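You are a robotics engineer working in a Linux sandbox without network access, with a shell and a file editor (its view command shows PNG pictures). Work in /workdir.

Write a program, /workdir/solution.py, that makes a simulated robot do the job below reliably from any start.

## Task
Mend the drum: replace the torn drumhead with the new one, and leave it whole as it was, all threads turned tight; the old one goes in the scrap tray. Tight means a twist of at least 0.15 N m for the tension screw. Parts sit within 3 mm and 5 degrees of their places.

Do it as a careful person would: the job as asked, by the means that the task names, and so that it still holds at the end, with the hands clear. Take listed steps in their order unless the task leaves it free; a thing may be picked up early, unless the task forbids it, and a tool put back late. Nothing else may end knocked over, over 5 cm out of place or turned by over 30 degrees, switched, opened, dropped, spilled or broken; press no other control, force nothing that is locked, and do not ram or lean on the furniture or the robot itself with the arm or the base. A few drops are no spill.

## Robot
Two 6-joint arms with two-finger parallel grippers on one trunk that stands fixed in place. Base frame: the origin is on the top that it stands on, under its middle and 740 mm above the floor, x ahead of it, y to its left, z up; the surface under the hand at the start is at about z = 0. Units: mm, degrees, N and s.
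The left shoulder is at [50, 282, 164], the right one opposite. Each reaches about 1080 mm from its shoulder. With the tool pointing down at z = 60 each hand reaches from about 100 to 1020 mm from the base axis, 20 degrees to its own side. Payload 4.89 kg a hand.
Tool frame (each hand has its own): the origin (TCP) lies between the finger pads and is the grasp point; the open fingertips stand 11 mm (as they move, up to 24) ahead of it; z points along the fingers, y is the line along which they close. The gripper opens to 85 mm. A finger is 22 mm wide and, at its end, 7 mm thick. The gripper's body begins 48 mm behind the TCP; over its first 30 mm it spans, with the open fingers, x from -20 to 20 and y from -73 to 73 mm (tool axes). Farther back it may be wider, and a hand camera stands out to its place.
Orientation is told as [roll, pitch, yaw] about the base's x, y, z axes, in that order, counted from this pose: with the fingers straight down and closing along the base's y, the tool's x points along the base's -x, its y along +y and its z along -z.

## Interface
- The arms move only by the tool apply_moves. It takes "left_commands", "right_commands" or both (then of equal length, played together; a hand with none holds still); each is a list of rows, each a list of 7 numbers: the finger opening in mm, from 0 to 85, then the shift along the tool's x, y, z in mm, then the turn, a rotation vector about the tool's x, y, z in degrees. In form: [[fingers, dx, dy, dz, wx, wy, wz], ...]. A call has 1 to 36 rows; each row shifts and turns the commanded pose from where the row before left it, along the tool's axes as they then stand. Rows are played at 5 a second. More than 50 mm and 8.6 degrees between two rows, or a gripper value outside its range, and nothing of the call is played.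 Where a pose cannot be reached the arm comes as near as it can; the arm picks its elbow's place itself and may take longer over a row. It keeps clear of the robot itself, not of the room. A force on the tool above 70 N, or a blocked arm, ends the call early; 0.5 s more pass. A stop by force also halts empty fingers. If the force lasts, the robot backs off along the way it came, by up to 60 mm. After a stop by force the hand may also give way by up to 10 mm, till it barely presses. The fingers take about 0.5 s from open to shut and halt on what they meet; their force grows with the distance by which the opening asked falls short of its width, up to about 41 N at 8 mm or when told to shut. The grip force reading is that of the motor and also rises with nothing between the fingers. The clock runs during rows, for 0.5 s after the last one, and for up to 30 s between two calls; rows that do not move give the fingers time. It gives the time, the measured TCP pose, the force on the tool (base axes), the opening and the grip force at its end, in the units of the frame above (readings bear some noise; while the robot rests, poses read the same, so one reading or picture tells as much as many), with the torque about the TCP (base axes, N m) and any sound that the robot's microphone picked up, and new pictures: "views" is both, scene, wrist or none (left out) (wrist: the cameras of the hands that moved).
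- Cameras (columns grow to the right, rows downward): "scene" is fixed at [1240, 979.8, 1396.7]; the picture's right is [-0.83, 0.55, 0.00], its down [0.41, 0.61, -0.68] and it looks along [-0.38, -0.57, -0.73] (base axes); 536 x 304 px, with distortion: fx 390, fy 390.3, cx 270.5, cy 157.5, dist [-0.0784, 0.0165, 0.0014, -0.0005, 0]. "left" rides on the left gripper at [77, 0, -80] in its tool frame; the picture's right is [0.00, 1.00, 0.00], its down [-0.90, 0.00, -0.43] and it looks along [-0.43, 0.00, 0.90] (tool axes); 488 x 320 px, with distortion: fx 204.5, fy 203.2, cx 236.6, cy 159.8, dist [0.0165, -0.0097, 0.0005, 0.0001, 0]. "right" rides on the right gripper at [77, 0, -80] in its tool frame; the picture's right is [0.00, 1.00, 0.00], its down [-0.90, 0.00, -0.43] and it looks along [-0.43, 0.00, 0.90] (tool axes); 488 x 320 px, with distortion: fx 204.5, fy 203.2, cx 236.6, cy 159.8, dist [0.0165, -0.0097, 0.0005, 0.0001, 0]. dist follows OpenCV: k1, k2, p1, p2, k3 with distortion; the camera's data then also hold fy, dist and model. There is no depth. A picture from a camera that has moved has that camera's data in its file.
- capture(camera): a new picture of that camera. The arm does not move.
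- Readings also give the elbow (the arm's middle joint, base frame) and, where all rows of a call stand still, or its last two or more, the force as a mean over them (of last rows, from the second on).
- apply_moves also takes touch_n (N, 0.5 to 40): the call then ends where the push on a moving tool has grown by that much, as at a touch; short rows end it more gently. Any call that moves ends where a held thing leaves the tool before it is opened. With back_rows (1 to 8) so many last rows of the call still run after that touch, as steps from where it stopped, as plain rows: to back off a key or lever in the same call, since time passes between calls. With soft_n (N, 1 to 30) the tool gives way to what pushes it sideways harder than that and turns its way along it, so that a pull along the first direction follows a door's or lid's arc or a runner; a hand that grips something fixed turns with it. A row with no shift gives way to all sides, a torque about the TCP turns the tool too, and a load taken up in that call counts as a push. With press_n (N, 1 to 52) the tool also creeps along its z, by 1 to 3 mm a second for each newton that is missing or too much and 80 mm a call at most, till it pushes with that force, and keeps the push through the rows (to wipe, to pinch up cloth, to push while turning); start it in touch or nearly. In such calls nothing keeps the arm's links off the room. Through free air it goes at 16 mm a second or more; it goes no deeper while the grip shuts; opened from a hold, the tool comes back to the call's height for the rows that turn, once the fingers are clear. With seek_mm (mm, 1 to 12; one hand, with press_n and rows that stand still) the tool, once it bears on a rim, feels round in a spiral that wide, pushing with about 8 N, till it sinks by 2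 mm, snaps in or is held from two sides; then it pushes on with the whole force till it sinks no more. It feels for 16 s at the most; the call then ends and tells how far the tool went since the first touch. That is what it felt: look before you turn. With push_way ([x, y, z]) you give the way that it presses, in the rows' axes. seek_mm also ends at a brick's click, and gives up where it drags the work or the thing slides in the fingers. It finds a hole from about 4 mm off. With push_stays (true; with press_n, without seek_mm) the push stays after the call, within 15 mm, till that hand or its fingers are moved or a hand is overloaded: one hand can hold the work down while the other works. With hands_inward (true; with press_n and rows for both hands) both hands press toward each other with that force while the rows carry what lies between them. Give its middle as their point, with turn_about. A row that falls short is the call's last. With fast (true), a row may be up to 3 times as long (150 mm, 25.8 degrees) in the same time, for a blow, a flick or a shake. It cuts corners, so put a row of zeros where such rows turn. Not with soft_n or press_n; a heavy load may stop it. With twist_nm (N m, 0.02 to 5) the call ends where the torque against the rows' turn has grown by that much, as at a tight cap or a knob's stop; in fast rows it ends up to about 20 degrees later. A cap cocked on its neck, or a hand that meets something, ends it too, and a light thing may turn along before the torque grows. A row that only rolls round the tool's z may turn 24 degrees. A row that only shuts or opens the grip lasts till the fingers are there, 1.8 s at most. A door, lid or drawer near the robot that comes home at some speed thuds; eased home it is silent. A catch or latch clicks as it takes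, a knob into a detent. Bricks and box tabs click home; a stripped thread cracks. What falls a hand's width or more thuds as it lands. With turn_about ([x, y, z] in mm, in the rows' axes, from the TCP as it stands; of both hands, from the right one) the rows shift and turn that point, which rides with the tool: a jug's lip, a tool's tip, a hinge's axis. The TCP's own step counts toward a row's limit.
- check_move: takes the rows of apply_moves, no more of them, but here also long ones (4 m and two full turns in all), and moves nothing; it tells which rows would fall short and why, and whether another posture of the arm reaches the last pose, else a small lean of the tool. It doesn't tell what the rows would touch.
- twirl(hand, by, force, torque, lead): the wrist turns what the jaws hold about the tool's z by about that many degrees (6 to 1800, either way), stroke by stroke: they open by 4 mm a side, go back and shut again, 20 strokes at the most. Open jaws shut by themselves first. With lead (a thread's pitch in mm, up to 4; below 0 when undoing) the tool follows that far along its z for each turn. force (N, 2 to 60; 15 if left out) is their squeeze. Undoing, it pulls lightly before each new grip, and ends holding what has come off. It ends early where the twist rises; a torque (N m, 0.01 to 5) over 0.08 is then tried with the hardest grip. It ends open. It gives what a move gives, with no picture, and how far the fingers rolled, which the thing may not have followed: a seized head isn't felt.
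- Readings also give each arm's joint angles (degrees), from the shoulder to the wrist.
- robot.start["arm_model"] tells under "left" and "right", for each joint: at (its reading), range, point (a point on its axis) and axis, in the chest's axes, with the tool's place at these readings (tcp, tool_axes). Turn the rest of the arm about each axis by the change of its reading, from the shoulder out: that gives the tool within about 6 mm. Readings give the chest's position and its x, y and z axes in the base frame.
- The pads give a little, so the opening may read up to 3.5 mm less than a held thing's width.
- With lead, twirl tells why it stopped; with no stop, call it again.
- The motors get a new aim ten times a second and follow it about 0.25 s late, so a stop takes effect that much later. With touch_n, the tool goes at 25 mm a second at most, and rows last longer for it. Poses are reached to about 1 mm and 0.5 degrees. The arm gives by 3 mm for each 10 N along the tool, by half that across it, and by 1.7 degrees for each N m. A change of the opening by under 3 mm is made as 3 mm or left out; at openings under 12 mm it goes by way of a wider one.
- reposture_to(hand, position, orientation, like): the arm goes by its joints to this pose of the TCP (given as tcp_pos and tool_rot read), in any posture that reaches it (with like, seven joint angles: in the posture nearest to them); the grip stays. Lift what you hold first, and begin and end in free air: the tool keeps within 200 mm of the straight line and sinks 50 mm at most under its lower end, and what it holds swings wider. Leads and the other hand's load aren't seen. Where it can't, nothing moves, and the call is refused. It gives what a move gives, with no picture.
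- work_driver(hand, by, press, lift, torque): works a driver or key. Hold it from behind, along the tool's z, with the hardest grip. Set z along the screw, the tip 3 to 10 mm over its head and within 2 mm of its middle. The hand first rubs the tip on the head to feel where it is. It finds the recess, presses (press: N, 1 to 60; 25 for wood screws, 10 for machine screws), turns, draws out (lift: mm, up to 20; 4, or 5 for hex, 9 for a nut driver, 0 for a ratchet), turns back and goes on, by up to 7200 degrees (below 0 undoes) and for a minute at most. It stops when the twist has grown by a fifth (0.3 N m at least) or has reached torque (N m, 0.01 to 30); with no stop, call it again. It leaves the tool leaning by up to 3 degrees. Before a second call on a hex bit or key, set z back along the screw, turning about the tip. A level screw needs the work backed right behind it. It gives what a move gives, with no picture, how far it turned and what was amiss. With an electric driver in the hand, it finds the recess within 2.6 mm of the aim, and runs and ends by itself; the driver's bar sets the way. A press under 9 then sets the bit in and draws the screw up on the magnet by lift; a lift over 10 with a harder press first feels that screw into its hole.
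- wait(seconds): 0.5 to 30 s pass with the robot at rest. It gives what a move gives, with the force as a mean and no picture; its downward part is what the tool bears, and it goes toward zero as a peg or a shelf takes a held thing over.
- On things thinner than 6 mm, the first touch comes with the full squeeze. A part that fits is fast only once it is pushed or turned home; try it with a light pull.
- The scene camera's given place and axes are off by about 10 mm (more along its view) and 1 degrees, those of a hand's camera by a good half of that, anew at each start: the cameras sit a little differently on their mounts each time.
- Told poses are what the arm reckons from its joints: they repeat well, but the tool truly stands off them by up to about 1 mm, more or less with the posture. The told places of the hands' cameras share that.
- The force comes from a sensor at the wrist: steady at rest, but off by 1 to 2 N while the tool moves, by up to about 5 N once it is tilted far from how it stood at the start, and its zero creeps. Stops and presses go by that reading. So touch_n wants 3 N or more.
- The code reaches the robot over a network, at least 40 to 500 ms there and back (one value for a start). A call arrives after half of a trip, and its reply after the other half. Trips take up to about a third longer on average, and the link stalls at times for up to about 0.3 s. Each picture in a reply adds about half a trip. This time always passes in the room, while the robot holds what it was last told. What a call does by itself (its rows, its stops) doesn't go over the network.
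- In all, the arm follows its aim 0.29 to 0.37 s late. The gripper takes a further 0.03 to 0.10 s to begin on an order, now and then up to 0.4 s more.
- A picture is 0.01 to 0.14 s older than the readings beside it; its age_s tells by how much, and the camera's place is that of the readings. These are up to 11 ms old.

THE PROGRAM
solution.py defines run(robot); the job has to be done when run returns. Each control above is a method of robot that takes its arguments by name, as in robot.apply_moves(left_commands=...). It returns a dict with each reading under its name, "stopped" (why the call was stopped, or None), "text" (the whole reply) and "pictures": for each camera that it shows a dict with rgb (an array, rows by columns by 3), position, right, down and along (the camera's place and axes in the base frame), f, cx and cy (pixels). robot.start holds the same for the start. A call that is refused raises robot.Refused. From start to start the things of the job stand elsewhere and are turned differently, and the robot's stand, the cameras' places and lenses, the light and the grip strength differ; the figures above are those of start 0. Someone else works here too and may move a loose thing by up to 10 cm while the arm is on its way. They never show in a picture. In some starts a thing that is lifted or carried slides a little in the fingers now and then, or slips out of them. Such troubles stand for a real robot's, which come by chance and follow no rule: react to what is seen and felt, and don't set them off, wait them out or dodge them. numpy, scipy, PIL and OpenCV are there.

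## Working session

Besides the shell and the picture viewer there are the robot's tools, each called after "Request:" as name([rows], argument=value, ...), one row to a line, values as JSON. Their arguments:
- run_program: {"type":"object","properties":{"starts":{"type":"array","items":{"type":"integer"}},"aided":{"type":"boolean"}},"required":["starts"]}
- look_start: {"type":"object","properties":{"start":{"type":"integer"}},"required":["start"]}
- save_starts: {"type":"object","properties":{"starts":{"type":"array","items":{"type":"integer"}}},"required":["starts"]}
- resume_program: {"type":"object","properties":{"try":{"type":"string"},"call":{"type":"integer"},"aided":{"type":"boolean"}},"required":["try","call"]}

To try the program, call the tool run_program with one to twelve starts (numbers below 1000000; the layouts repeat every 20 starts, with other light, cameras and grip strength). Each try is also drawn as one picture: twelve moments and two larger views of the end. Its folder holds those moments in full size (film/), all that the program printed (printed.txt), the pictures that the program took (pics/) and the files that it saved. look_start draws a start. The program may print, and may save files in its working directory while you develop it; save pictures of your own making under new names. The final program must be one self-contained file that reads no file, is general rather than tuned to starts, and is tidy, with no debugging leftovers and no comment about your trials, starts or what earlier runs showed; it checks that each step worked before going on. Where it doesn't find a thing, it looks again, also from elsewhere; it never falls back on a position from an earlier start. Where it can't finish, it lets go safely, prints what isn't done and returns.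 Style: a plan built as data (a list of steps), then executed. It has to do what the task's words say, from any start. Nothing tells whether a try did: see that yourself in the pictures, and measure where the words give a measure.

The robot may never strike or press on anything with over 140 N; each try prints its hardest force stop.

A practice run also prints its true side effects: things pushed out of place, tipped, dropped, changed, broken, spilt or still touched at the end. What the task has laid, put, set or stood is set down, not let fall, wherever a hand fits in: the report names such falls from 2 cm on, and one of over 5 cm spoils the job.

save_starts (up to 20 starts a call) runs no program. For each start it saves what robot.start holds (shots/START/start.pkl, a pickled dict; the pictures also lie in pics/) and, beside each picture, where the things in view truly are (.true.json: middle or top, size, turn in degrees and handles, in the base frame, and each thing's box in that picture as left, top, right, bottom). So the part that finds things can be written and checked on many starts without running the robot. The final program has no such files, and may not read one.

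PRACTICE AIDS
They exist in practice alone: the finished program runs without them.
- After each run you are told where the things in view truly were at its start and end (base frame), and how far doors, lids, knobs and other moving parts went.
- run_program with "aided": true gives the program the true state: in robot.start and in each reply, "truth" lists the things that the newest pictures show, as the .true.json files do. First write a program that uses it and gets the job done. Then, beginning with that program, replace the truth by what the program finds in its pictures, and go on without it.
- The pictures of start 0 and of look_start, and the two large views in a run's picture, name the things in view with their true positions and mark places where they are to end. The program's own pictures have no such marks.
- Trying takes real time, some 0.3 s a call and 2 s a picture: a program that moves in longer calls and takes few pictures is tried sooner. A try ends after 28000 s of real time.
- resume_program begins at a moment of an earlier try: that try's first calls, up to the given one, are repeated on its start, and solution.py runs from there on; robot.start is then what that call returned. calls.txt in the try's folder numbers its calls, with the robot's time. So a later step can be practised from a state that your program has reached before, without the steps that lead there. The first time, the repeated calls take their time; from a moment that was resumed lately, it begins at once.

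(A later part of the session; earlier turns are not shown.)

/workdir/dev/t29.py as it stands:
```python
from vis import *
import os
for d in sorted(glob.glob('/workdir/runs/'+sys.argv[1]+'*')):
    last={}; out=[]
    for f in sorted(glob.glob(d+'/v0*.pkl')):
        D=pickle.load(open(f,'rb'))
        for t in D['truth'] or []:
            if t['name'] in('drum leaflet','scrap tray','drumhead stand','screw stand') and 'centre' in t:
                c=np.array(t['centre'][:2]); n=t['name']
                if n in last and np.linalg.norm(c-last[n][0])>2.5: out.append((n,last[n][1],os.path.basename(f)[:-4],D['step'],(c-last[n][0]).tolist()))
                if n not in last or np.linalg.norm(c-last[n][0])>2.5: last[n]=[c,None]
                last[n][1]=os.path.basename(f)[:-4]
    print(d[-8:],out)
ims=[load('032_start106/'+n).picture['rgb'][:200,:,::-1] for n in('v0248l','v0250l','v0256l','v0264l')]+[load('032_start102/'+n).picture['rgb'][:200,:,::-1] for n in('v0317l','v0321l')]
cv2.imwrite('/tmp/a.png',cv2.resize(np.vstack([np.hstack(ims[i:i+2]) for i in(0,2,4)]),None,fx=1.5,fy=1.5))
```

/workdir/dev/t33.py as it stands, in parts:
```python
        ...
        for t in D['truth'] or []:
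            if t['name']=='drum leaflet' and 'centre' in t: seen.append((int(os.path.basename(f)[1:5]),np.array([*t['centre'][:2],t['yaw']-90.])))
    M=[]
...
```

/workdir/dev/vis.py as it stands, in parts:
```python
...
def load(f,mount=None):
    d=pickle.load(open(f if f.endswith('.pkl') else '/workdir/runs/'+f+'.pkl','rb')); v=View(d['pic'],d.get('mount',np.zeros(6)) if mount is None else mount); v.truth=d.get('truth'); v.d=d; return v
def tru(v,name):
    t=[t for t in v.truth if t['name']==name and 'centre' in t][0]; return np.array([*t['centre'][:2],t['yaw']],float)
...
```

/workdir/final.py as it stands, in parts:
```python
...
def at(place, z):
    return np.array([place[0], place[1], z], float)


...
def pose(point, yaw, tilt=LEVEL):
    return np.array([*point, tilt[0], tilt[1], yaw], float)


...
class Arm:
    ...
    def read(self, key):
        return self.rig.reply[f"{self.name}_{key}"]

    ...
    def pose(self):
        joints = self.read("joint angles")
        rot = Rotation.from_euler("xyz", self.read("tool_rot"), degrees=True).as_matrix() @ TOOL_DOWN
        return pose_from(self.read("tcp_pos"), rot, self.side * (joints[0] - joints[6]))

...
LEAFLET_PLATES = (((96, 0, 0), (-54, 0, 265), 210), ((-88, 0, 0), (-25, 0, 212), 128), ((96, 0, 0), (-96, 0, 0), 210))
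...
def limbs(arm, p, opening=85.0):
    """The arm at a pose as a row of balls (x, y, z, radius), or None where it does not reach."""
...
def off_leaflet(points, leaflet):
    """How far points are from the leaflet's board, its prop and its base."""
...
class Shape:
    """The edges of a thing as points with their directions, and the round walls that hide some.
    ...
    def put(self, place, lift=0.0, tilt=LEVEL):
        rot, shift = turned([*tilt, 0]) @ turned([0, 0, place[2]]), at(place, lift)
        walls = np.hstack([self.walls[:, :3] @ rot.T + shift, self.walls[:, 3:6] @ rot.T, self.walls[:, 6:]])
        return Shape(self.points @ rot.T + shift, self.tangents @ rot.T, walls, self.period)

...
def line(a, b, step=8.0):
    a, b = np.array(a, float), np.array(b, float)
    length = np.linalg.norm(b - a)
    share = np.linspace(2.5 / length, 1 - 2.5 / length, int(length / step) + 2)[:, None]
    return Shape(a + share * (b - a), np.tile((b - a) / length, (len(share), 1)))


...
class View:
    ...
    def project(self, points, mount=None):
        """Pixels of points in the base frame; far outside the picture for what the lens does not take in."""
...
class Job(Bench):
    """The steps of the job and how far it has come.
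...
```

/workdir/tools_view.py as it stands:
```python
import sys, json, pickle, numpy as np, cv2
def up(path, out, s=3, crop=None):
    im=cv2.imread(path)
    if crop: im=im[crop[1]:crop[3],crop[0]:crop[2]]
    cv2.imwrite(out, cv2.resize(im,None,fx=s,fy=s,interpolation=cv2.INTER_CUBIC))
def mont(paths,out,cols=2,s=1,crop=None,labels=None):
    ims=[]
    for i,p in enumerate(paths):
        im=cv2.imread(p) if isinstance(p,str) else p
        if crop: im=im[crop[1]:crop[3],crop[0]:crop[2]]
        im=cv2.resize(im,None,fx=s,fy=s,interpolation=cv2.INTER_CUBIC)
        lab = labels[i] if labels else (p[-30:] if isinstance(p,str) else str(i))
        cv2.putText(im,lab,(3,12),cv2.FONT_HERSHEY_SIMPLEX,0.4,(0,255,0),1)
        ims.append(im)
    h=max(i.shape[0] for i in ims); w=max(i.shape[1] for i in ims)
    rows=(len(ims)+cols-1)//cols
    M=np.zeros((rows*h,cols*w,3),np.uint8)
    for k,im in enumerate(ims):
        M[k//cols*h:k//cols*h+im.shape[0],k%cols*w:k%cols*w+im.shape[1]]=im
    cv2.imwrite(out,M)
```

```bash
cd /workdir && grep '!!' runs/044_*/log.txt | sed -E 's/runs.044_//; s/log.txt:#?[0-9]* ?t?=?[0-9.]* //' | cut -c1-220; python dev/t29.py 044 | cut -c1-300; cat > dev/tw.py <<'E'
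import sys,glob,re
for f in sorted(glob.glob(f'/workdir/runs/{sys.argv[1]}*/log.txt')):
    out=[]
    for part in open(f).read().split('== STEP ')[1:]:
        if part.startswith('tighten'):
            T=[float(m) for m in re.findall(r'T \[[-\d.]+, [-\d.]+, ([-\d.]+)\]',part)]
            out.append(T[-2])
    print(f.split('/')[-2],out)
E
python dev/tw.py 044; cat /tmp/dry23.txt | cut -c1-260
```

```text
start201/log.txt:!! TROUBLE Trouble('the hoop hangs askew in the fingers')
start205/r [539.4, 151.3, 123.3] [0.1, 0.3, -92.2] F [0.4, -0.5, -0.1] T [0.07, 0.08, -0.01] o 0.0 31.1  !! stopped in row 5 (right hand): the held thing left the tool
start205/log.txt:!! TROUBLE Trouble('what the right hand held has left its fingers')
start206/log.txt:!! TROUBLE Trouble('the screw does not find its thread')
start207/log.txt:!! TROUBLE Trouble('the hoop is not between the fingers')
start228/r [427.4, -338.2, 229.2] [0.1, -0.1, 44.9] F [0.8, 0.5, -0.3] T [-0.08, 0.12, -0.02] o 21.9 0.0  !! the right upper arm leant on something, up to 7 N
start200 [('screw stand', 'v0375l', 'v0381l', 'put in screw 3', [3.0, 0.0])]
start201 [('screw stand', 'v0460l', 'v0466l', 'put in screw 4', [-4.0, -2.0])]
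start202 [('screw stand', 'v0438l', 'v0444l', 'put in screw 4', [-3.0, -1.0])]
start203 [('screw stand', 'v0382r', 'v0389r', 'put in screw 3', [3.0, 0.0])]
start204 []
start205 [('screw stand', 'v0328l', 'v0335l', 'put in screw 1', [2.0, -2.0])]
start206 [('screw stand', 'v0473r', 'v0479r', 'put in screw 2', [3.0, 0.0])]
start207 []
start228 []
start229 [('screw stand', 'v0384l', 'v0392l', 'put in screw 3', [3.0, 0.0])]
start230 []
start235 []
044_start200 [0.29, 0.31, 0.29, 0.29]
044_start201 [0.29, 0.28, 0.28, 0.29]
044_start202 [0.3, 0.41, 0.31, 0.3]
044_start203 [0.29, 0.3, 0.29, 0.28]
044_start204 [0.28, 0.28, 0.28, 0.28]
044_start205 [0.28, 0.27, 0.28, 0.31]
044_start206 [0.59, 0.41, 0.25, 0.24]
044_start207 [0.44, 0.28, 0.48, 0.29]
044_start228 [0.25, 0.25, 0.26, 0.26]
044_start229 [0.3, 0.32, 0.31, 0.44]
044_start230 [0.44, 0.3, 0.51, 0.43]
044_start235 [0.36, 0.28, 0.29, 0.27]
0.2 stand ok  hoop [576.0, -77.0] 
1.2 tray ok shift 110 hoop [559.0, -132.0] 
2.2 tray ok shift 19 hoop [584.0, -107.0] 
3.2 new head ok  hoop [468.0, -37.0] 
4.2 tray ok  hoop [603.0, -97.0] 
5.2 new head ok  hoop [555.0, -12.0] 
6.2 new head ok  hoop [503.0, -88.0] 
7.2 tray ok shift 30 hoop [612.0, -111.0] 
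8.2 new head ok  hoop [585.0, -148.0] {'seat the new head': (3, 'right', [391.0, -453.0, 51.0, -22.0, 2.0, -159.0])}
9.2 stand ok  hoop [575.0, 30.0] 
10.2 tray ok  hoop [581.0, -44.0] 
11.2 new head ok  hoop [541.0, -55.0] 
12.2 tray ok  hoop [470.0, -98.0] 
13.2 new head ok shift 20 hoop [593.0, -97.0] 
14.2 tray ok  hoop [537.0, -86.0] 
15.2 tray ok  hoop [500.0, -108.0] 
16.2 tray ok  hoop [516.0, -63.0] 
17.2 new head ok  hoop [508.0, -71.0] 
18.2 stand FAIL bring the drum within reach: there is no place from which all screws can be reached draw_drum_near {}  hoop [0, 0] 
19.2 tray ok shift 30 hoop [584.0, -89.0] 
0.3 new head ok  hoop [579.0, -80.0] 
1.3 stand ok shift 110 hoop [557.0, -130.0] 
2.3 tray ok shift 19 hoop [583.0, -105.0] 
3.3 new head ok  hoop [467.0, -37.0] 
4.3 stand ok  hoop [606.0, -95.0] 
5.3 tray ok  hoop [557.0, -11.0] 
6.3 new head ok  hoop [503.0, -91.0] 
7.3 drum ok  hoop [607.0, -107.0] 
8.3 new head FAIL seat the new head: the hands have no room to carry the drumhead seat_new_head>plan_clasp {'point': [583.0, -146.0, 178.0]}  hoop [215.0, 195.0] 
9.3 tray ok  hoop [575.0, 28.0] 
10.3 stand ok  hoop [582.0, -42.0] 
11.3 new head ok  hoop [540.0, -55.0] 
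12.3 new head ok  hoop [472.0, -97.0] 
13.3 tray ok  hoop [590.0, -117.0] 
14.3 new head ok  hoop [539.0, -85.0] 
15.3 tray ok  hoop [499.0, -110.0] 
16.3 new head ok  hoop [514.0, -62.0] 
17.3 tray ok  hoop [505.0, -71.0] 
18.3 stand ok shift 140 hoop [519.0, -124.0] 
19.3 new head ok shift 29 hoop [580.0, -95.0] 
```

```bash
cd /workdir && grep -B4 -A3 'leant' runs/044_start228/log.txt | cut -c1-150; cat > /tmp/t.py <<'E'
exec(open('/workdir/dev/vis.py').read())
def show(J,arm,poses):
    for q in poses:
        b=limbs(arm,q); g=off_leaflet(b[:,:3],J.places['leaflet'])-b[:,3]; o=np.argsort(g)[:4]; print(q.round(0),[(int(i),round(g[i]),(b[i,:3]-at(J.places['leaflet'],0)).round().tolist()) for i in o])
v=load(sorted(glob.glob('runs/044_start228/v02*r.pkl'))[-2])
J=Job(Rb); J.__dict__.update(v.d['state']); arm=J.right; print(J.places['leaflet'])
show(J,arm,[pose([427.4,-338.2,229.2],45),pose([440,-355,230],90)])
E
PYTHONPATH=$PYTHONPATH:dev python /tmp/t.py; grep -h 'leant' runs/0[34]*/log.txt | cut -c1-200 | head -20
```

```text
#301 t=737.3 l [340.2, 327.0, 399.8] [0.2, -0.2, 0.1] F [0.2, -0.2, -1.0] T [0.05, 0.04, -0.03] o 21.9 0.1 
#302 t=740.0 r [620.3, -150.3, 267.9] [-0.1, 0.2, -0.2] F [0.2, 0.2, -0.5] T [-0.04, 0.03, -0.01] o 21.9 0.0 
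#303 view v0303r [('drum', [588.0, -149.0, 50.0], 134.0, 0), ('new', [409.0, -390.0, 40.0], 88.0, 0), ('hoop', [216.0, 194.0, 10.0], 130.0, 0), ('crew
   fit 150 0.64 1.0 [587.2, -149.6, -1.2] was [587.5, -150.3, -1.3]
#304 t=743.3 r [427.4, -338.2, 229.2] [0.1, -0.1, 44.9] F [0.8, 0.5, -0.3] T [-0.08, 0.12, -0.02] o 21.9 0.0  !! the right upper arm leant on somethin
#305 view v0305r [('drum', [588.0, -149.0, 50.0], 134.0, 0), ('new', [409.0, -390.0, 40.0], 88.0, 0), ('hoop', [216.0, 194.0, 10.0], 130.0, 0), ('crew
   fit 150 0.84 1.0 [409.2, -391.3, 0.0] was [409.2, -390.2, 0.0]
   clasp 15.0 37.5 [(-10, 0, -180), (-20, -10, -180)]
[ 205.28 -152.7     0.36]
[ 427. -338.  229.    0.    0.   45.] [(2, 17, [-121.0, -101.0, 164.0]), (1, 22, [-126.0, -136.0, 164.0]), (16, 30, [-125.0, -131.0, 164.0]), (0, 36, [-131.0, -170.0, 164.0])]
[ 440. -355.  230.    0.    0.   90.] [(2, 11, [-114.0, -102.0, 164.0]), (1, 17, [-121.0, -137.0, 164.0]), (16, 25, [-120.0, -132.0, 164.0]), (3, 33, [-115.0, -104.0, 164.0])]
#318 t=858.2 l [325.7, 303.0, 228.5] [0.0, 0.0, 126.5] F [0.1, -0.9, -3.0] T [0.21, -0.13, 0.02] o 5.2 47.4  !! the left upper arm leant on something, up to 4 N
#304 t=743.3 r [427.4, -338.2, 229.2] [0.1, -0.1, 44.9] F [0.8, 0.5, -0.3] T [-0.08, 0.12, -0.02] o 21.9 0.0  !! the right upper arm leant on something, up to 7 N
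```

```bash
cd /workdir && cat > /tmp/t.py <<'E'
exec(open('/workdir/dev/vis.py').read())
ims=[]
for f in ('042_start163/v0241l','042_start163/v0243l','042_start163/v0245l','042_start163/v0237l'):
    try: v=load(f)
    except Exception as e: print(e); continue
    t=tru(v,'drum leaflet')+[0,0,-90]
    sh=Shape()
    for foot,top,hw in LEAFLET_PLATES:
        for s in(1,-1): sh+=line(np.add(foot,[0,s*hw,0]),np.add(top,[0,s*hw,0]),10)
        sh+=line(np.add(top,[0,hw,0]),np.add(top,[0,-hw,0]),10)
    im=cv2.resize(v.picture['rgb'][...,::-1],None,fx=1.5,fy=1.5); im=np.clip(im*1.6,0,255).astype(np.uint8)
    for u in v.project(sh.put(t).points):
        if u[0]>-500: cv2.circle(im,tuple(np.round(u*1.5).astype(int)),1,(0,255,0),-1)
    ims.append(im)
while len(ims)<4: ims.append(ims[0]*0)
cv2.imwrite('/tmp/o.png',np.vstack([np.hstack(ims[:2]),np.hstack(ims[2:])]))
E
PYTHONPATH=$PYTHONPATH:dev python /tmp/t.py
```

```text
[Errno 2] No such file or directory: '/workdir/runs/042_start163/v0237l.pkl'
```

View /tmp/o.png

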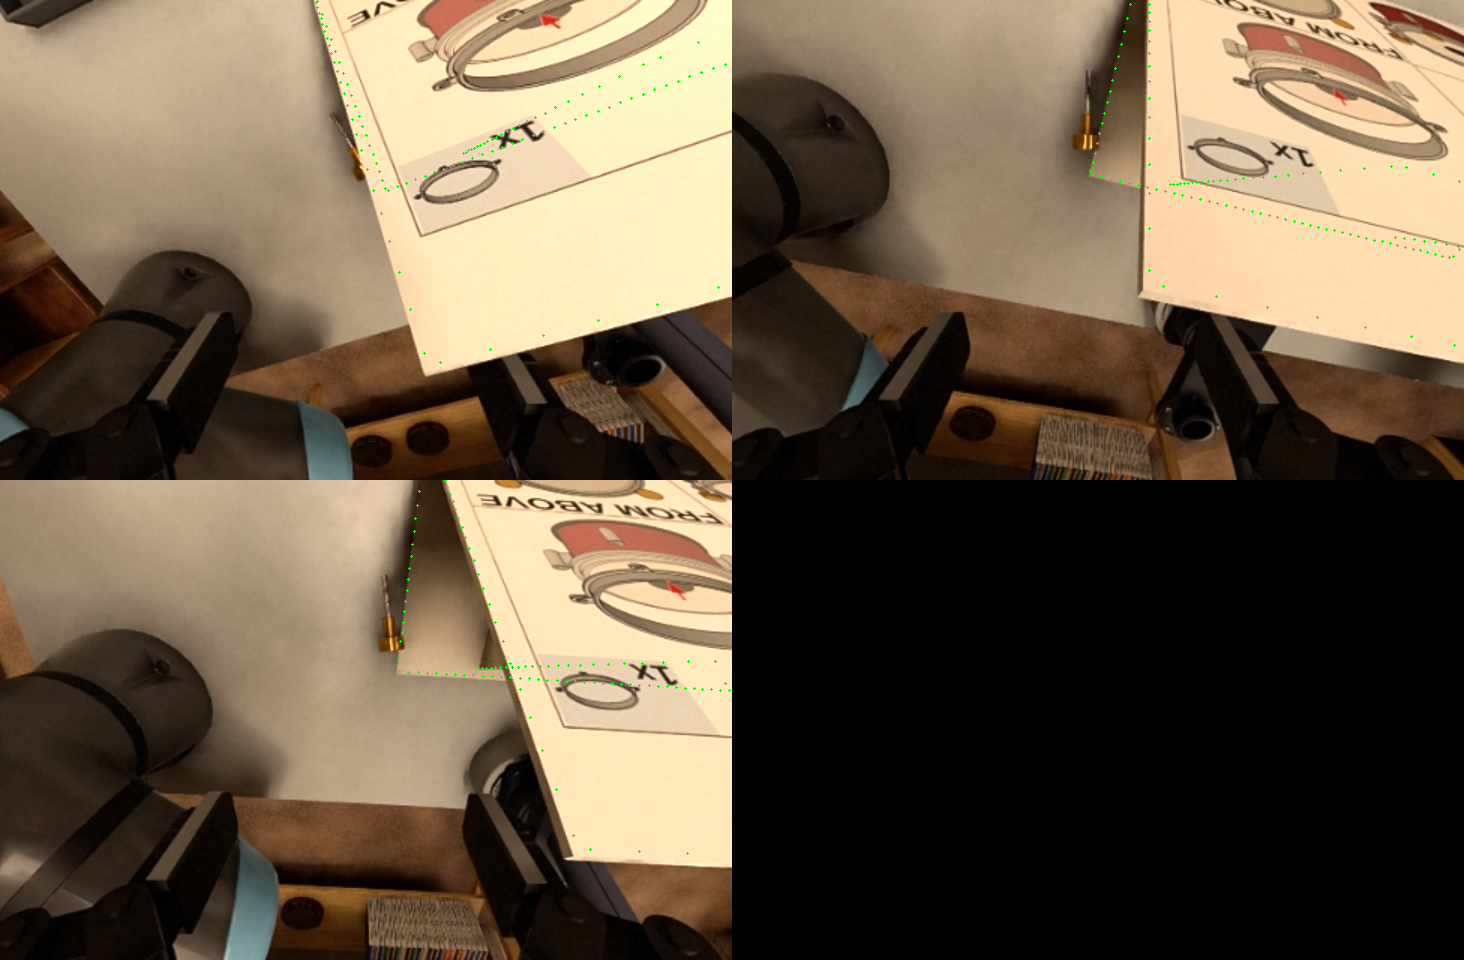

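```bash
cd /workdir && for s in 201; do echo "--- $s"; n=$(grep -n 'TROUBLE' runs/044_start$s/log.txt | head -1 | cut -d: -f1); sed -n "$((n-9)),$((n+14))p" runs/044_start$s/log.txt | sed -E "s/\('(crew|tray|tor|tand|drum|new)'[^)]*\),? ?//g" | cut -c1-170; done;  for s in 206; do echo "--- $s"; sed -n '/STEP put in screw 3/,/TROUBLE/p' runs/044_start$s/log.txt | sed -E "s/\('(tray|tor|tand|new)'[^)]*\),? ?//g; s/ T \[[^]]*\]//; s/stopped in row//" | cut -c1-165 | sed -n '12,64p'; done
```

```text
--- 201
#312 t=831.2 l [297.2, 206.0, 229.9] [-0.3, 0.1, -125.7] F [-0.5, 0.3, -0.4] T [-0.08, -0.08, 0.01] o 24.9 0.0 
#313 t=838.9 l [296.8, 206.5, 60.0] [0.1, 0.1, -125.6] F [0.0, 0.4, 0.1] T [-0.07, -0.02, 0.01] o 24.9 0.1 {'touch_n': 5.0}
#314 t=840.7 l [296.8, 206.5, 35.2] [0.1, 0.1, -125.6] F [0.1, 0.0, -0.1] T [-0.02, 0.0, 0.02] o 24.9 0.0 {'touch_n': 5.0}
#315 t=842.4 l [296.8, 206.4, 35.1] [0.1, 0.1, -125.6] F [-0.01, 0.24, 0.43] T [-0.03, -0.05, 0.03] o 4.9 39.2 
#316 t=844.5 l [296.9, 206.3, 65.5] [0.2, 0.0, -125.6] F [-0.1, 0.2, -2.4] T [-0.13, -0.15, -0.01] o 4.9 38.8 
#317 t=846.2 l [296.7, 206.2, 163.2] [0.2, 0.0, -125.5] F [-0.1, 0.2, -2.4] T [-0.13, -0.15, 0.0] o 4.9 38.3 
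#318 t=850.1 l [641.8, -120.2, 164.5] [0.1, 0.1, -81.0] F [0.1, 0.2, -2.1] T [-0.04, -0.16, 0.01] o 4.9 38.7 
#319 view v0319l [('hoop', [561.0, -133.0, 137.0], 100.0, 1), ]
   pin 32 0.35 [616.1, -53.4] off [-1.1, 1.9]
!! TROUBLE Trouble('the hoop hangs askew in the fingers')
#320 t=854.1 l [641.7, -119.7, 200.4] [0.1, 0.0, -81.0] F [0.2, 0.3, -2.2] T [-0.04, -0.14, 0.0] o 4.9 38.5 {'touch_n': 4}
#321 t=855.2 r [340.4, -287.7, 398.8] [0.1, -0.2, -0.1] F [1.12, 1.06, -0.42] T [-0.17, 0.17, 0.0] o 22.3 0.0 
#322 t=859.1 l [297.4, 207.0, 162.8] [0.2, -0.4, -126.0] F [0.1, 0.1, -2.0] T [-0.12, -0.11, 0.0] o 4.9 38.5 
#323 t=864.1 l [297.0, 207.0, 59.5] [0.2, -0.4, -126.0] F [0.1, 0.4, -1.8] T [-0.17, -0.13, 0.01] o 4.9 38.9 {'touch_n': 5.0}
#324 t=868.9 l [297.0, 206.7, 35.6] [0.0, -0.3, -126.0] F [-0.2, 0.3, -1.4] T [-0.07, -0.12, 0.0] o 4.9 38.5 {'touch_n': 5.0} stopped in row 20 (left hand): TOUCH
#325 t=870.4 l [297.1, 206.7, 35.4] [0.0, -0.3, -126.0] F [-0.12, 0.11, -0.21] T [-0.09, -0.04, 0.02] o 24.9 0.1 
#326 t=872.7 l [214.6, 233.2, 229.9] [0.5, 0.3, -125.9] F [0.2, 0.4, 0.0] T [-0.07, 0.0, 0.01] o 24.9 0.1 
#327 view v0327l [('hoop', [231.0, 255.0, 10.0], 55.0, 0), ]
   fit 150 0.71 1.0 [229.2, 254.6, -80.2] was [230.3, 254.5, -80.8]
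#328 t=877.3 l [540.9, -158.3, 269.2] [-0.1, 0.0, -126.0] F [-0.1, 0.6, -0.3] T [-0.1, -0.03, 0.0] o 24.9 0.0 
#329 view v0329l [('hoop', [231.0, 255.0, 10.0], 55.0, 0), ]
   fit 150 0.8 0.96 [560.0, -132.2, -35.8] was [560.7, -132.5, -36.0]
#330 t=882.5 l [214.0, 233.8, 230.5] [-0.2, 0.0, -126.0] F [0.0, 0.3, -0.4] T [-0.05, -0.02, 0.0] o 24.9 0.1 
#331 view v0331l [('hoop', [231.0, 255.0, 10.0], 55.0, 0), ]
--- 206
   pin 25 0.97 [509.0, -111.2] off [-2.1, 6.0]
   pin 25 0.96 [508.9, -110.2] off [1.2, -9.3]
   pin 25 0.96 [508.8, -110.8] off [-3.9, 14.5]
   pin 25 0.93 [508.7, -109.0] off [2.5, -16.2]
   pin 25 0.97 [509.1, -111.0] off [-0.4, -1.9]
#373 t=978.2 l [517.2, -105.7, 230.1] [-0.1, 0.2, -53.3] F [-0.2, 0.5, 0.1] o 24.1 44.7 
#374 view v0374l [('drum', [504.0, -83.0, 50.0], 53.0, 0), ('hoop', [504.0, -83.0, 102.0], 53.0, 0), ('crew', [533.0, 91.0, 41.0], -132.0, 2), ('crew', [517.0, -106.
   pin 25 0.93 [517.2, -106.5] off [0.3, -1.0]
   pin 25 0.93 [517.1, -106.7] off [-4.8, 5.6]
   pin 25 0.92 [516.9, -105.9] off [5.0, -7.0]
   pin 25 0.92 [516.8, -106.4] off [-10.0, 12.4]
   pin 25 0.89 [516.1, -105.0] off [9.1, -12.7]
   pin 25 0.93 [517.2, -106.5] off [0.3, -1.0]
   TIP ([-1.4, -0.5, 76.0], 0)
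#375 t=982.1 l [522.9, -115.6, 311.2] [0.1, 0.0, -53.4] F [-0.3, 0.3, -0.2] o 24.1 45.0 
#376 view v0376l [('drum', [504.0, -83.0, 50.0], 53.0, 0), ('hoop', [504.0, -83.0, 102.0], 53.0, 0), ('crew', [533.0, 91.0, 41.0], -132.0, 2), ('crew', [523.0, -116.
   fit 150 0.81 0.99 [503.6, -83.8, 7.5] was [504.9, -90.1, 10.5]
#377 t=988.5 l [408.5, -97.1, 229.6] [0.0, 0.0, 116.2] F [0.2, 0.3, 0.3] o 24.1 44.9 
#378 t=991.1 l [409.1, -97.8, 186.6] [0.0, 0.0, 116.1] F [-0.4, 0.2, 0.3] o 24.1 45.1 {'touch_n': 5.0}
#379 t=992.7 l [409.1, -97.8, 186.8] [0.0, 0.0, 116.1] F [-0.3, 0.24, 0.3] o 24.1 44.5 
#380 t=993.9 l [409.0, -97.8, 186.6] [0.0, 0.0, 116.6] F [-0.3, 0.5, 0.3] o 24.1 45.4 
#381 t=998.7 l [408.7, -97.7, 158.7] [0.0, 0.0, 116.6] F [-0.4, 0.4, 0.8] o 24.1 44.9 {'touch_n': 3.5}
#382 t=1000.1 l [408.7, -97.8, 151.9] [0.0, 0.0, 116.6] F [-0.6, 0.4, 0.4] o 24.1 45.0 
#383 t=1001.2 l [408.0, -98.4, 152.9] [-0.1, 0.0, 116.1] F [-0.1, 0.4, 0.1] o 24.1 44.8 
#384 t=1003.8 l [408.3, -98.5, 144.8] [0.0, 0.0, 116.1] F [-0.1, 0.4, -0.1] o 24.1 45.2 {'touch_n': 3.5}  9 (left hand): TOUCH
#385 t=1006.0 l [408.3, -98.4, 137.2] [-0.1, 0.1, 116.1] F [-0.17, 0.31, 0.46] o 24.1 44.5 {'press_n': 4, 'soft_n': 1}
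#386 t=1008.6 l [406.3, -97.8, 136.4] [0.1, 0.0, 56.5] F [-1.5, 0.4, 1.4] o 24.1 45.0 {'press_n': 4}
#387 t=1010.4 l [406.5, -97.8, 138.5] [0.0, 0.0, 56.6] F [-0.24, 0.39, 0.22] o 24.1 45.2 
#388 t=1012.1 l [406.4, -98.0, 140.0] [0.0, 0.0, 56.6] F [-0.28, 0.68, 0.04] o 24.1 44.4 
#389 t=1014.9 l [407.8, -98.2, 152.0] [-0.2, 0.1, 116.3] F [0.3, 0.2, 0.3] o 24.1 45.2 
#390 t=1016.1 l [409.4, -98.4, 152.8] [-0.1, 0.0, 116.2] F [-0.7, 0.5, -0.4] o 24.1 44.8 
#391 t=1019.2 l [409.5, -98.7, 137.8] [-0.1, 0.0, 116.2] F [-0.4, 0.3, 0.3] o 24.1 44.5 {'touch_n': 3.5}
#392 t=1020.6 l [409.3, -98.7, 153.4] [-0.1, 0.0, 116.2] F [-0.4, 0.4, -0.2] o 24.1 44.7 
#393 t=1021.8 l [409.2, -97.0, 153.2] [-0.1, 0.1, 116.2] F [-0.4, 0.3, 0.0] o 24.1 44.5 
#394 t=1025.0 l [409.0, -97.5, 137.9] [-0.1, 0.0, 116.2] F [-0.2, 0.4, 0.7] o 24.1 44.7 {'touch_n': 3.5}
#395 t=1026.3 l [409.1, -97.4, 153.2] [-0.1, 0.0, 116.2] F [-0.5, 0.1, -0.1] o 24.1 45.4 
#396 t=1027.5 l [407.7, -96.5, 153.2] [0.2, 0.2, 116.7] F [1.4, 0.0, 0.0] o 24.1 44.9 
#397 t=1028.7 l [407.3, -96.5, 153.2] [-0.3, -0.2, 116.2] F [3.4, 0.0, 0.0] o 24.1 44.8 
#398 t=1029.8 l [407.2, -96.9, 153.1] [-0.3, 0.0, 116.2] F [4.0, 1.3, 1.7] o 24.1 45.0 
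#399 t=1032.1 l [407.2, -97.1, 146.7] [-0.1, 0.0, 116.2] F [3.5, 0.8, -0.7] o 24.1 45.2 {'touch_n': 3.5}  7 (left hand): TOUCH
#400 t=1034.3 l [407.7, -97.1, 142.4] [0.2, -0.1, 116.2] F [1.38, 0.17, 0.69] o 24.1 44.4 {'press_n': 4, 'soft_n': 1}
#401 t=1036.9 l [405.6, -96.2, 137.0] [0.1, 0.2, 56.4] F [-0.8, 0.5, 1.3] o 24.1 44.6 {'press_n': 4}
#402 t=1038.7 l [405.7, -96.4, 139.5] [0.0, 0.2, 56.5] F [0.17, 0.43, 0.09] o 24.1 44.8 
#403 t=1040.4 l [405.6, -96.4, 140.4] [0.0, 0.2, 56.5] F [0.04, 0.69, 0.12] o 24.1 45.3 
#404 t=1043.2 l [406.8, -97.1, 151.9] [-0.4, -0.1, 116.3] F [1.6, 0.6, 0.2] o 24.1 44.2 
#405 t=1044.4 l [406.8, -98.0, 152.9] [-0.4, 0.2, 116.2] F [3.7, 0.4, -0.8] o 24.1 45.2 
#406 t=1045.5 l [406.8, -98.1, 153.0] [0.0, 0.0, 116.2] F [6.5, 1.1, -0.6] o 24.1 44.9 
#407 t=1046.7 l [405.4, -98.8, 153.3] [0.0, 0.0, 116.3] F [7.4, 1.2, -1.4] o 24.1 44.8 
#408 t=1048.2 l [405.3, -98.9, 151.9] [-0.1, 0.1, 116.3] F [2.9, 1.6, 0.8] o 24.1 44.8 {'touch_n': 3.5}  3 (left hand): TOUCH
#409 t=1050.4 l [406.5, -98.9, 148.8] [0.7, 0.0, 116.2] F [2.46, 0.6, 1.05] o 24.1 44.2 {'press_n': 4, 'soft_n': 1}
#410 t=1053.0 l [404.6, -99.0, 141.8] [0.2, 0.1, 56.4] F [-0.5, 0.7, -0.1] o 24.1 45.1 {'press_n': 4}
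#411 t=1054.8 l [404.7, -98.9, 144.4] [0.2, 0.1, 56.5] F [-0.55, 0.53, -0.3] o 24.1 44.6 
#412 t=1057.5 l [405.6, -99.0, 152.6] [0.0, 0.1, 116.4] F [1.0, 0.9, -0.2] o 24.1 44.6 
```

```bash
cd /workdir && f() { sed -E "s/\('(tray|tor|tand|new)'[^)]*\),? ?//g; s/ T \[[^]]*\]//; s/stopped in row//" | grep -v '   pin 25' | cut -c1-${1:-150}; }; sed -n '/STEP put in screw 1/,/STEP put in screw 3/p' runs/044_start206/log.txt | f | sed -n '12,60p'; echo; sed -n '/TROUBLE/,/STEP put in screw 2/p' runs/044_start206/log.txt | f | tail -24
```

```text
#334 t=894.1 l [517.9, -104.6, 230.3] [-0.3, 0.1, -53.7] F [-0.3, 0.3, -0.1] o 24.9 44.5 
#335 view v0335l [('drum', [504.0, -89.0, 50.0], 56.0, 0), ('hoop', [505.0, -89.0, 102.0], 56.0, 0), ('crew', [532.0, 91.0, 41.0], -132.0, 1), ('crew'
#336 t=898.7 l [523.1, -99.1, 230.7] [0.0, 0.0, -28.6] F [-0.3, 0.6, -0.3] o 24.9 44.5 
#337 view v0337l [('drum', [504.0, -89.0, 50.0], 56.0, 0), ('hoop', [505.0, -89.0, 102.0], 56.0, 0), ('crew', [532.0, 91.0, 41.0], -132.0, 1), ('crew'
   TIP ([1.2, -1.9, 76.0], 0)
#338 t=902.7 l [533.7, -105.2, 283.7] [0.1, 0.1, -28.7] F [-0.3, 1.1, -0.3] o 24.4 44.7 
#339 view v0339l [('drum', [504.0, -89.0, 50.0], 56.0, 0), ('hoop', [505.0, -89.0, 102.0], 56.0, 0), ('crew', [532.0, 91.0, 41.0], -132.0, 1), ('crew'
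   fit 150 0.78 1.0 [504.9, -90.1, 10.5] was [504.9, -89.4, 10.5]
#340 t=908.9 l [596.5, -72.6, 229.8] [0.0, 0.0, 128.1] F [-0.5, 0.7, 0.2] o 24.4 44.2 
#341 t=911.5 l [596.8, -72.4, 187.7] [0.0, 0.0, 128.6] F [-0.1, 0.7, -0.1] o 24.4 45.1 {'touch_n': 5.0}
#342 t=912.7 l [597.4, -73.3, 186.4] [0.0, 0.0, 128.0] F [0.0, 0.4, 0.0] o 24.4 44.2 
#343 t=913.9 l [596.6, -72.4, 187.4] [0.0, 0.0, 128.0] F [-0.3, 0.4, 0.4] o 24.4 45.0 
#344 t=915.5 l [596.7, -72.6, 187.0] [0.0, 0.0, 128.0] F [-0.12, 0.61, 0.21] o 24.4 44.6 
#345 t=920.3 l [597.2, -72.8, 159.1] [0.0, 0.0, 128.0] F [-0.3, 0.8, 0.1] o 24.4 44.4 {'touch_n': 3.5}
#346 t=921.6 l [597.1, -72.8, 152.8] [0.0, 0.0, 128.0] F [0.3, 0.7, 0.2] o 24.4 44.5 
#347 t=922.8 l [596.2, -72.9, 152.4] [-0.1, 0.0, 128.0] F [0.6, 0.9, 0.1] o 24.4 45.0 
#348 t=924.0 l [595.8, -72.2, 153.4] [0.0, 0.0, 128.0] F [0.0, 0.7, -0.1] o 24.4 44.4 
#349 t=925.2 l [596.4, -73.1, 153.3] [0.0, 0.0, 128.6] F [-0.4, 1.1, -0.1] o 24.4 44.5 
#350 t=927.7 l [596.2, -72.5, 145.4] [-0.3, 0.0, 128.6] F [1.1, 1.5, 0.3] o 24.4 44.5 {'touch_n': 3.5}  8 (left hand): TOUCH
#351 t=929.9 l [596.7, -71.8, 144.9] [-0.2, 0.0, 128.6] F [0.23, 2.33, 2.73] o 24.4 45.2 {'press_n': 4, 'soft_n': 1}
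#352 t=932.4 l [598.2, -70.6, 140.9] [0.2, 0.1, 67.8] F [2.3, -2.0, 4.7] o 24.1 44.6 {'press_n': 4}
#353 t=934.2 l [598.1, -70.1, 140.9] [0.2, 0.1, 67.8] F [2.68, -1.04, -1.09] o 24.1 44.9 
#354 t=936.0 l [597.7, -69.1, 141.1] [0.1, 0.1, 68.0] F [1.54, 0.49, -3.77] o 24.1 44.7 
#355 t=937.1 l [598.0, -69.1, 140.7] [0.2, 0.1, 68.0] F [-0.5, 1.4, 3.3] o 24.1 45.6 
#356 t=938.7 l [597.0, -69.7, 138.7] [0.2, 0.1, 68.0] F [-0.32, 0.66, 1.19] o 37.7 0.0 
#357 t=939.9 l [598.3, -69.9, 139.8] [0.2, 0.1, 68.0] F [-0.1, 0.8, 0.4] o 37.7 0.1 
#358 t=941.4 l [598.3, -70.0, 139.7] [0.2, 0.1, 128.4] F [-0.4, 0.4, 0.4] o 37.7 0.1 
#359 t=942.6 l [599.0, -70.9, 140.3] [0.2, 0.1, 128.3] F [-0.2, 0.6, 0.7] o 37.7 0.0 
#360 t=944.1 l [598.7, -71.3, 140.5] [0.2, 0.1, 128.2] F [-1.07, -0.46, 1.23] o 24.1 45.0 
#361 t=949.1 l [600.5, -70.5, 139.6] [0.0, 0.3, 168.1] F [3.1, 2.0, 0.0] o 24.1 45.1 {'twist_nm': 0.1}
#362 t=950.9 l [599.7, -70.8, 140.8] [-0.3, 0.4, 167.9] F [2.29, 1.54, -3.84] o 24.1 44.9 
#363 t=952.1 l [600.4, -70.7, 140.0] [-0.2, 0.2, 167.8] F [4.2, 2.4, 0.2] o 24.1 45.1 
#364 t=954.5 l [600.7, -70.8, 139.7] [-0.1, 0.1, 167.8] F [-0.31, 0.72, 0.3] o 37.7 0.1 
== STEP put in screw 3 call 364 

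#449 t=1151.5 r [409.2, -97.9, 231.0] [0.1, 0.1, -173.5] F [0.0, -0.5, -0.8] o 24.9 45.0 
#450 t=1154.2 r [408.4, -97.6, 186.8] [0.2, 0.0, -173.6] F [-0.9, 0.3, -1.4] o 24.9 44.8 {'touch_n': 5.0}
#451 t=1155.4 r [409.2, -97.4, 187.2] [-0.3, -0.2, -173.1] F [-0.3, -0.1, -1.6] o 24.9 44.7 
#452 t=1156.5 r [409.1, -97.3, 187.7] [0.2, 0.1, -173.6] F [-0.3, 0.2, -1.5] o 24.9 45.0 
#453 t=1157.7 r [409.1, -97.2, 186.1] [-0.3, -0.1, -173.6] F [-0.4, -0.1, -1.8] o 24.9 45.4 
#454 t=1159.3 r [409.1, -97.3, 186.1] [-0.3, -0.2, -173.6] F [-0.53, -0.08, -1.65] o 24.9 45.0 
#455 t=1160.4 r [409.3, -97.3, 187.1] [0.2, 0.1, -173.6] F [-0.8, -0.1, -0.8] o 24.9 45.0 
#456 t=1165.2 r [409.2, -97.5, 158.9] [0.1, 0.0, -173.6] F [-0.2, -1.1, -0.5] o 24.9 45.6 {'touch_n': 3.5}
#457 t=1166.6 r [409.0, -97.3, 152.6] [0.1, 0.1, -173.6] F [-0.6, 0.3, -1.0] o 24.9 44.5 
#458 t=1167.8 r [408.3, -97.9, 153.2] [0.1, 0.1, -173.6] F [-0.7, 0.8, -1.4] o 24.9 44.6 
#459 t=1170.4 r [408.3, -97.7, 143.1] [0.2, 0.1, -173.6] F [-0.5, -0.1, -0.6] o 24.4 44.8 {'touch_n': 3.5}  9 (right hand): TOUCH
#460 t=1173.0 r [407.9, -98.5, 141.1] [0.1, 0.1, 126.4] F [-0.5, -3.7, 1.6] o 24.4 45.2 {'press_n': 4}
#461 t=1174.8 r [407.3, -97.5, 141.1] [0.0, 0.0, 126.5] F [0.3, -0.73, -6.41] o 24.4 44.2 
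#462 t=1176.0 r [407.3, -97.5, 141.1] [0.0, 0.0, 126.5] F [-2.4, -0.7, 1.4] o 24.4 45.1 
#463 t=1177.5 r [407.5, -97.6, 139.0] [0.0, 0.0, 126.5] F [-0.83, -0.02, -0.29] o 38.0 0.1 
#464 t=1178.7 r [407.1, -96.8, 140.4] [0.0, -0.5, 126.5] F [-1.1, 0.1, -0.5] o 38.0 0.1 
#465 t=1180.3 r [407.5, -96.5, 140.2] [-0.3, 0.0, -173.3] F [-0.4, -0.2, -0.3] o 38.0 0.0 
#466 t=1181.4 r [407.3, -96.5, 141.3] [-0.4, 0.0, -173.5] F [-0.9, -0.3, -0.4] o 38.0 0.1 
#467 t=1183.0 r [407.4, -96.9, 141.3] [-0.3, 0.0, -173.9] F [-0.61, -0.79, -0.07] o 24.4 45.7 
#468 t=1187.7 r [407.1, -96.1, 140.0] [0.1, 0.1, -133.9] F [-0.7, -0.5, 1.9] o 24.4 44.7 {'twist_nm': 0.1}
#469 t=1189.4 r [407.2, -96.2, 140.2] [0.1, 0.1, -133.7] F [0.43, 0.25, -6.35] o 24.4 44.4 
#470 t=1190.6 r [407.1, -96.2, 140.1] [0.1, 0.1, -133.7] F [-1.6, -0.5, -0.9] o 24.4 45.0 
#471 t=1192.2 r [407.0, -96.1, 139.0] [0.1, 0.1, -133.7] F [-0.48, -0.31, -0.68] o 37.7 0.0 
== STEP put in screw 2 call 471 
```

```bash
cd /workdir && python - <<'E'
import pickle,glob
for f in ('v0337l','v0374l','v0376l'):
    d=pickle.load(open(f'/workdir/runs/044_start206/{f}.pkl','rb')); print(f,d['pose'].round(1),[(t['centre'],t['yaw'],t['tilt']) for t in d['truth'] if t['name']=='tension screw' and t['centre'][2]>80])
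E
f() { sed -E "s/\('(tray|tor|tand|new)'[^)]*\),? ?//g; s/ T \[[^]]*\]//; s/stopped in row//" | grep -v '   pin 25' | cut -c1-${1:-150}; }; sed -n '/STEP put in screw 3/,/TROUBLE/p' runs/044_start206/log.txt | f 130| sed -n '1,10p'; grep -A12 TROUBLE runs/044_start206/log.txt | f 300 | grep -E 'view|TIP'
```

```text
v0337l [523.1 -99.1 230.7   0.   -0.  -28.6] [([522.0, -99.0, 188.0], -18.0, 1)]
v0374l [ 5.172e+02 -1.057e+02  2.301e+02  1.000e-01  2.000e-01 -5.330e+01] [([517.0, -106.0, 187.0], -98.0, 2), ([599.0, -70.0, 99.0], 123.0, 0)]
v0376l [ 5.229e+02 -1.156e+02  3.112e+02  1.000e-01 -1.000e-01 -5.340e+01] [([523.0, -116.0, 269.0], -98.0, 2), ([599.0, -70.0, 99.0], 123.0, 0)]
== STEP put in screw 3 call 364 
#365 t=958.7 l [513.9, 50.0, 228.6] [0.0, -0.1, -78.9] F [-0.3, 0.2, 0.5] o 37.7 0.0 
#366 view v0366l [('drum', [504.0, -83.0, 50.0], 53.0, 0), ('hoop', [504.0, -83.0, 102.0], 53.0, 0), ('crew', [532.0, 91.0, 41.0],
   fit 150 0.77 1.0 [508.3, 85.3, 11.6] was [506.9, 85.1, 11.4]
#367 t=961.0 l [485.5, 81.0, 229.6] [0.0, 0.0, -78.5] F [-0.1, -0.1, 0.2] o 37.7 0.1 
#368 t=967.8 l [485.8, 81.1, 83.8] [-0.1, 0.2, -78.5] F [0.0, 0.3, 0.4] o 37.7 0.1 {'touch_n': 5.0}
#369 t=969.4 l [485.7, 81.1, 83.8] [-0.1, 0.2, -78.5] F [-0.42, 0.33, 0.71] o 24.1 45.4 
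#370 t=971.4 l [485.3, 81.2, 129.1] [0.0, 0.2, -78.5] F [-0.5, 0.8, -0.1] o 24.1 44.6 
#371 t=974.0 l [509.6, -109.3, 229.1] [-0.1, 0.2, -78.5] F [-0.4, 0.7, -0.2] o 24.1 44.7 
#372 view v0372l [('drum', [504.0, -83.0, 50.0], 53.0, 0), ('hoop', [504.0, -83.0, 102.0], 53.0, 0), ('crew', [533.0, 91.0, 41.0],
#425 view v0425l [('drum', [503.0, -83.0, 50.0], 53.0, 0), ('hoop', [503.0, -84.0, 102.0], 53.0, 0), ('crew', [533.0, 91.0, 41.0], -132.0, 2), ('crew', [503.0, -57.0, 199.0], 46.0, 9), ('crew', [580.0, 100.0, 41.0], -62.0, 2), ('crew', [598.0, -70.0, 99.0], 123.0, 0), ]
#427 view v0427l [('drum', [503.0, -83.0, 50.0], 53.0, 0), ('hoop', [503.0, -84.0, 102.0], 53.0, 0), ('crew', [533.0, 91.0, 41.0], -132.0, 2), ('crew', [513.0, -59.0, 198.0], 21.0, 9), ('crew', [580.0, 100.0, 41.0], -62.0, 2), ('crew', [598.0, -70.0, 99.0], 123.0, 0), ]
```

```bash
cd /workdir && f() { sed -E "s/\('(tray|tor|tand|new)'[^)]*\),? ?//g; s/stopped in row//" | grep -v -E '   pin|view|fit' | cut -c1-${1:-150}; }; sed -n '/STEP tighten screw 1/,/STEP tighten screw 3/p' runs/044_start206/log.txt | f 170 | tail -16;  sed -n '/STEP tighten screw 2/,/STEP tighten screw 4/p' runs/044_start230/log.txt | f 170 | tail -12; sed -n '/STEP tighten screw 2/,/STEP tighten screw 4/p' runs/044_start204/log.txt | f 170 | tail -14; for r in 032 043; do python dev/tw.py $r | cut -d' ' -f2- | tr '\n' ' '; done
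```

```text
#685 t=1708.8 l [595.3, -75.0, 229.5] [0.0, -0.3, 128.6] F [-0.1, 0.1, 0.2] T [-0.05, -0.01, -0.02] o 38.0 0.1 
#686 t=1713.3 l [595.8, -75.5, 141.7] [0.0, -0.3, 128.0] F [0.3, 0.0, 0.0] T [-0.02, 0.07, -0.01] o 38.0 0.0 {'touch_n': 5.0}
#687 t=1714.8 l [596.2, -75.2, 142.0] [-0.1, -0.3, 128.0] F [1.62, 0.61, 0.66] T [0.05, 0.01, -0.01] o 24.9 44.5 
#688 t=1716.0 l [596.3, -75.3, 142.0] [-0.1, -0.3, 127.1] F [0.6, 0.3, 0.9] T [-0.04, -0.05, -0.2] o 24.4 44.8 {'twist_nm': 0.08}  2 (left hand): the torque grew by the a
#689 t=1717.5 l [596.3, -75.3, 142.0] [-0.1, -0.3, 127.4] F [-0.31, -0.16, 0.29] T [-0.03, -0.03, -0.03] o 38.0 0.0 
#690 t=1718.7 l [596.3, -75.2, 141.9] [-0.1, -0.3, 128.2] F [-0.4, -0.4, -0.2] T [0.03, -0.05, -0.02] o 38.0 0.0 
#691 t=1720.3 l [596.3, -75.3, 142.0] [-0.1, -0.3, 128.2] F [-0.24, -0.26, -0.15] T [0.01, -0.02, -0.01] o 38.0 0.1 
#692 t=1721.8 l [596.3, -75.3, 142.1] [-0.1, -0.3, 128.2] F [-0.29, -0.04, 0.44] T [-0.03, -0.03, -0.02] o 24.4 45.1 
#693 t=1723.0 l [596.3, -75.3, 142.1] [-0.1, -0.3, 124.7] F [-0.5, 0.0, 0.3] T [-0.04, -0.06, 0.2] o 24.4 45.1 
#694 t=1724.2 l [596.3, -75.3, 142.1] [-0.1, -0.3, 122.0] F [-0.1, -0.3, -0.4] T [0.0, 0.01, 0.23] o 24.4 44.7 
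#695 t=1725.3 l [596.3, -75.3, 142.1] [-0.1, -0.3, 119.8] F [0.4, 0.1, 0.4] T [-0.06, 0.08, 0.25] o 24.4 44.6 
#696 t=1726.5 l [596.3, -75.3, 142.1] [-0.1, -0.3, 117.2] F [0.2, -0.4, -0.2] T [0.0, 0.06, 0.26] o 24.4 44.3 
#697 t=1727.7 l [596.3, -75.3, 142.1] [-0.1, -0.3, 114.6] F [0.0, -0.1, 0.3] T [-0.04, 0.0, 0.26] o 24.4 44.8 
#698 t=1728.8 l [596.2, -75.2, 142.1] [-0.1, -0.2, 112.8] F [-0.4, -0.2, 0.4] T [-0.03, 0.0, 0.59] o 24.4 44.6 
#699 t=1730.4 l [596.3, -75.2, 142.0] [-0.1, -0.2, 111.8] F [-0.09, 0.15, 0.07] T [-0.05, 0.01, -0.02] o 38.0 0.1 
== STEP tighten screw 3 call 699 
#672 t=1543.9 l [640.2, 31.3, 141.7] [0.2, 0.0, 138.3] F [1.3, 0.5, 0.6] T [-0.08, 0.15, 0.03] o 38.5 0.0 
#673 t=1545.2 l [640.2, 31.3, 141.7] [0.2, 0.0, 138.2] F [1.13, 0.64, 0.84] T [-0.08, 0.16, 0.03] o 38.5 0.0 
#674 t=1546.6 l [640.1, 31.4, 141.9] [0.2, 0.0, 138.3] F [0.72, 0.82, 1.36] T [-0.1, 0.13, 0.04] o 24.8 36.8 
#675 t=1547.6 l [640.1, 31.4, 141.9] [0.2, 0.0, 134.6] F [0.9, -0.2, 0.7] T [0.01, 0.12, 0.22] o 24.8 36.9 
#676 t=1548.6 l [640.1, 31.3, 141.9] [0.2, 0.0, 131.9] F [1.0, 0.0, 1.1] T [0.0, 0.15, 0.25] o 24.8 36.6 
#677 t=1549.5 l [640.0, 31.3, 141.9] [0.2, 0.0, 129.5] F [1.1, 0.2, 1.0] T [-0.05, 0.16, 0.28] o 24.8 36.9 
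#678 t=1550.5 l [640.0, 31.3, 141.9] [0.2, 0.0, 127.3] F [0.7, -0.1, 0.6] T [0.0, 0.1, 0.3] o 24.8 37.1 
#679 t=1551.5 l [640.0, 31.3, 141.8] [0.2, 0.0, 124.6] F [0.9, 0.0, 0.8] T [-0.01, 0.13, 0.3] o 24.8 36.6 
#680 t=1552.5 l [640.0, 31.3, 141.8] [0.2, 0.0, 122.0] F [0.8, 0.0, 0.6] T [-0.02, 0.11, 0.3] o 24.8 36.8 
#681 t=1553.4 l [640.0, 31.2, 141.8] [0.2, 0.0, 120.1] F [0.8, -0.4, 0.7] T [0.0, 0.11, 0.51] o 24.8 36.7 
#682 t=1554.8 l [640.0, 31.2, 141.8] [0.2, 0.0, 119.1] F [1.06, -0.08, 0.58] T [0.02, 0.15, 0.02] o 38.5 0.0 
== STEP tighten screw 4 call 682 
#651 t=1763.5 l [558.0, -9.2, 141.7] [0.1, 0.0, 131.0] F [0.8, -0.8, 0.3] T [0.14, 0.14, 0.01] o 38.4 0.2 {'touch_n': 5.0}
#652 t=1765.6 l [557.6, -9.5, 141.8] [0.2, -0.1, 131.0] F [-0.92, -1.53, 0.9] T [0.04, 0.1, 0.0] o 24.9 44.3 
#653 t=1767.1 l [557.8, -9.3, 141.8] [0.2, 0.0, 123.8] F [-0.7, -1.4, 0.9] T [0.13, 0.01, -0.14] o 24.9 45.5 {'twist_nm': 0.08}  3 (left hand): the torque grew by the amo
#654 t=1768.9 l [557.7, -9.3, 141.7] [0.2, 0.0, 124.0] F [0.24, -0.6, 0.6] T [0.09, 0.05, 0.0] o 38.4 0.1 
#655 t=1770.2 l [557.8, -9.3, 141.7] [0.2, 0.0, 131.4] F [0.1, -0.3, 0.2] T [0.08, 0.04, -0.01] o 38.4 0.1 
#656 t=1772.0 l [557.7, -9.3, 141.7] [0.2, 0.0, 131.4] F [0.33, -0.59, 0.21] T [0.07, 0.06, 0.0] o 38.4 0.0 
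#657 t=1773.8 l [557.7, -9.3, 141.9] [0.2, 0.0, 131.4] F [-0.1, -0.72, 0.84] T [0.09, 0.07, 0.04] o 24.4 44.7 
#658 t=1775.2 l [557.7, -9.3, 141.9] [0.2, 0.0, 127.7] F [0.4, -0.9, 0.3] T [0.14, 0.08, 0.16] o 24.4 45.3 
#659 t=1776.7 l [557.7, -9.3, 141.8] [0.2, 0.0, 125.5] F [0.4, -0.5, 0.3] T [0.1, 0.07, 0.2] o 24.4 44.6 
#660 t=1778.1 l [557.7, -9.3, 141.8] [0.1, 0.0, 122.9] F [0.2, -0.7, 0.0] T [0.12, 0.04, 0.23] o 24.4 44.7 
#661 t=1779.5 l [557.7, -9.3, 141.8] [0.1, 0.0, 120.2] F [0.4, -0.4, 0.0] T [0.08, 0.07, 0.26] o 24.4 45.0 
#662 t=1781.1 l [557.8, -9.3, 141.8] [0.1, 0.0, 118.0] F [0.4, -0.9, 0.9] T [0.14, 0.08, 0.28] o 24.4 45.0 
#663 t=1782.9 l [557.8, -9.3, 141.8] [0.1, 0.0, 117.5] F [0.51, -0.64, 0.77] T [0.12, 0.11, 0.0] o 38.1 0.1 
== STEP tighten screw 4 call 663 
[0.26, 0.28, 0.27, 0.27] [0.28, 0.28, 0.29, 0.28] [] [0.41, 0.28, 0.28, 0.28] [0.29, 0.28, 0.26, 0.28] [0.28, 0.28, 0.29, 0.29] [] [0.29, 0.5, 0.31, 0.48] [0.42, 0.29, 0.29, 0.29] [0.3, 0.3, 0.29, 0.29] [0.28, 0.28, 0.29, 0.27] [0.26, 0.26, 0.25, 0.25] [0.28, 0.27, 0.3, 0.3] [0.26, 0.41, 0.26, 0.53] [0.38, 0.37, 0.4, 0.44] [0.28, 0.27, 0.29, 0.27] [0.27, 0.27, 0.27, 0.42] [0.27, 0.26, 0.28, 0.27] [0.3, 0.3, 0.29, 0.29] [0.32, 0.31, 0.31, 0.5] [0.27, 0.28, 0.26, 0.44] [0.26, 0.43, 0.48, 0.25] [0.31, 0.5, 0.29, 0.39] [0.29, 0.3, 0.3, 0.47] 
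```

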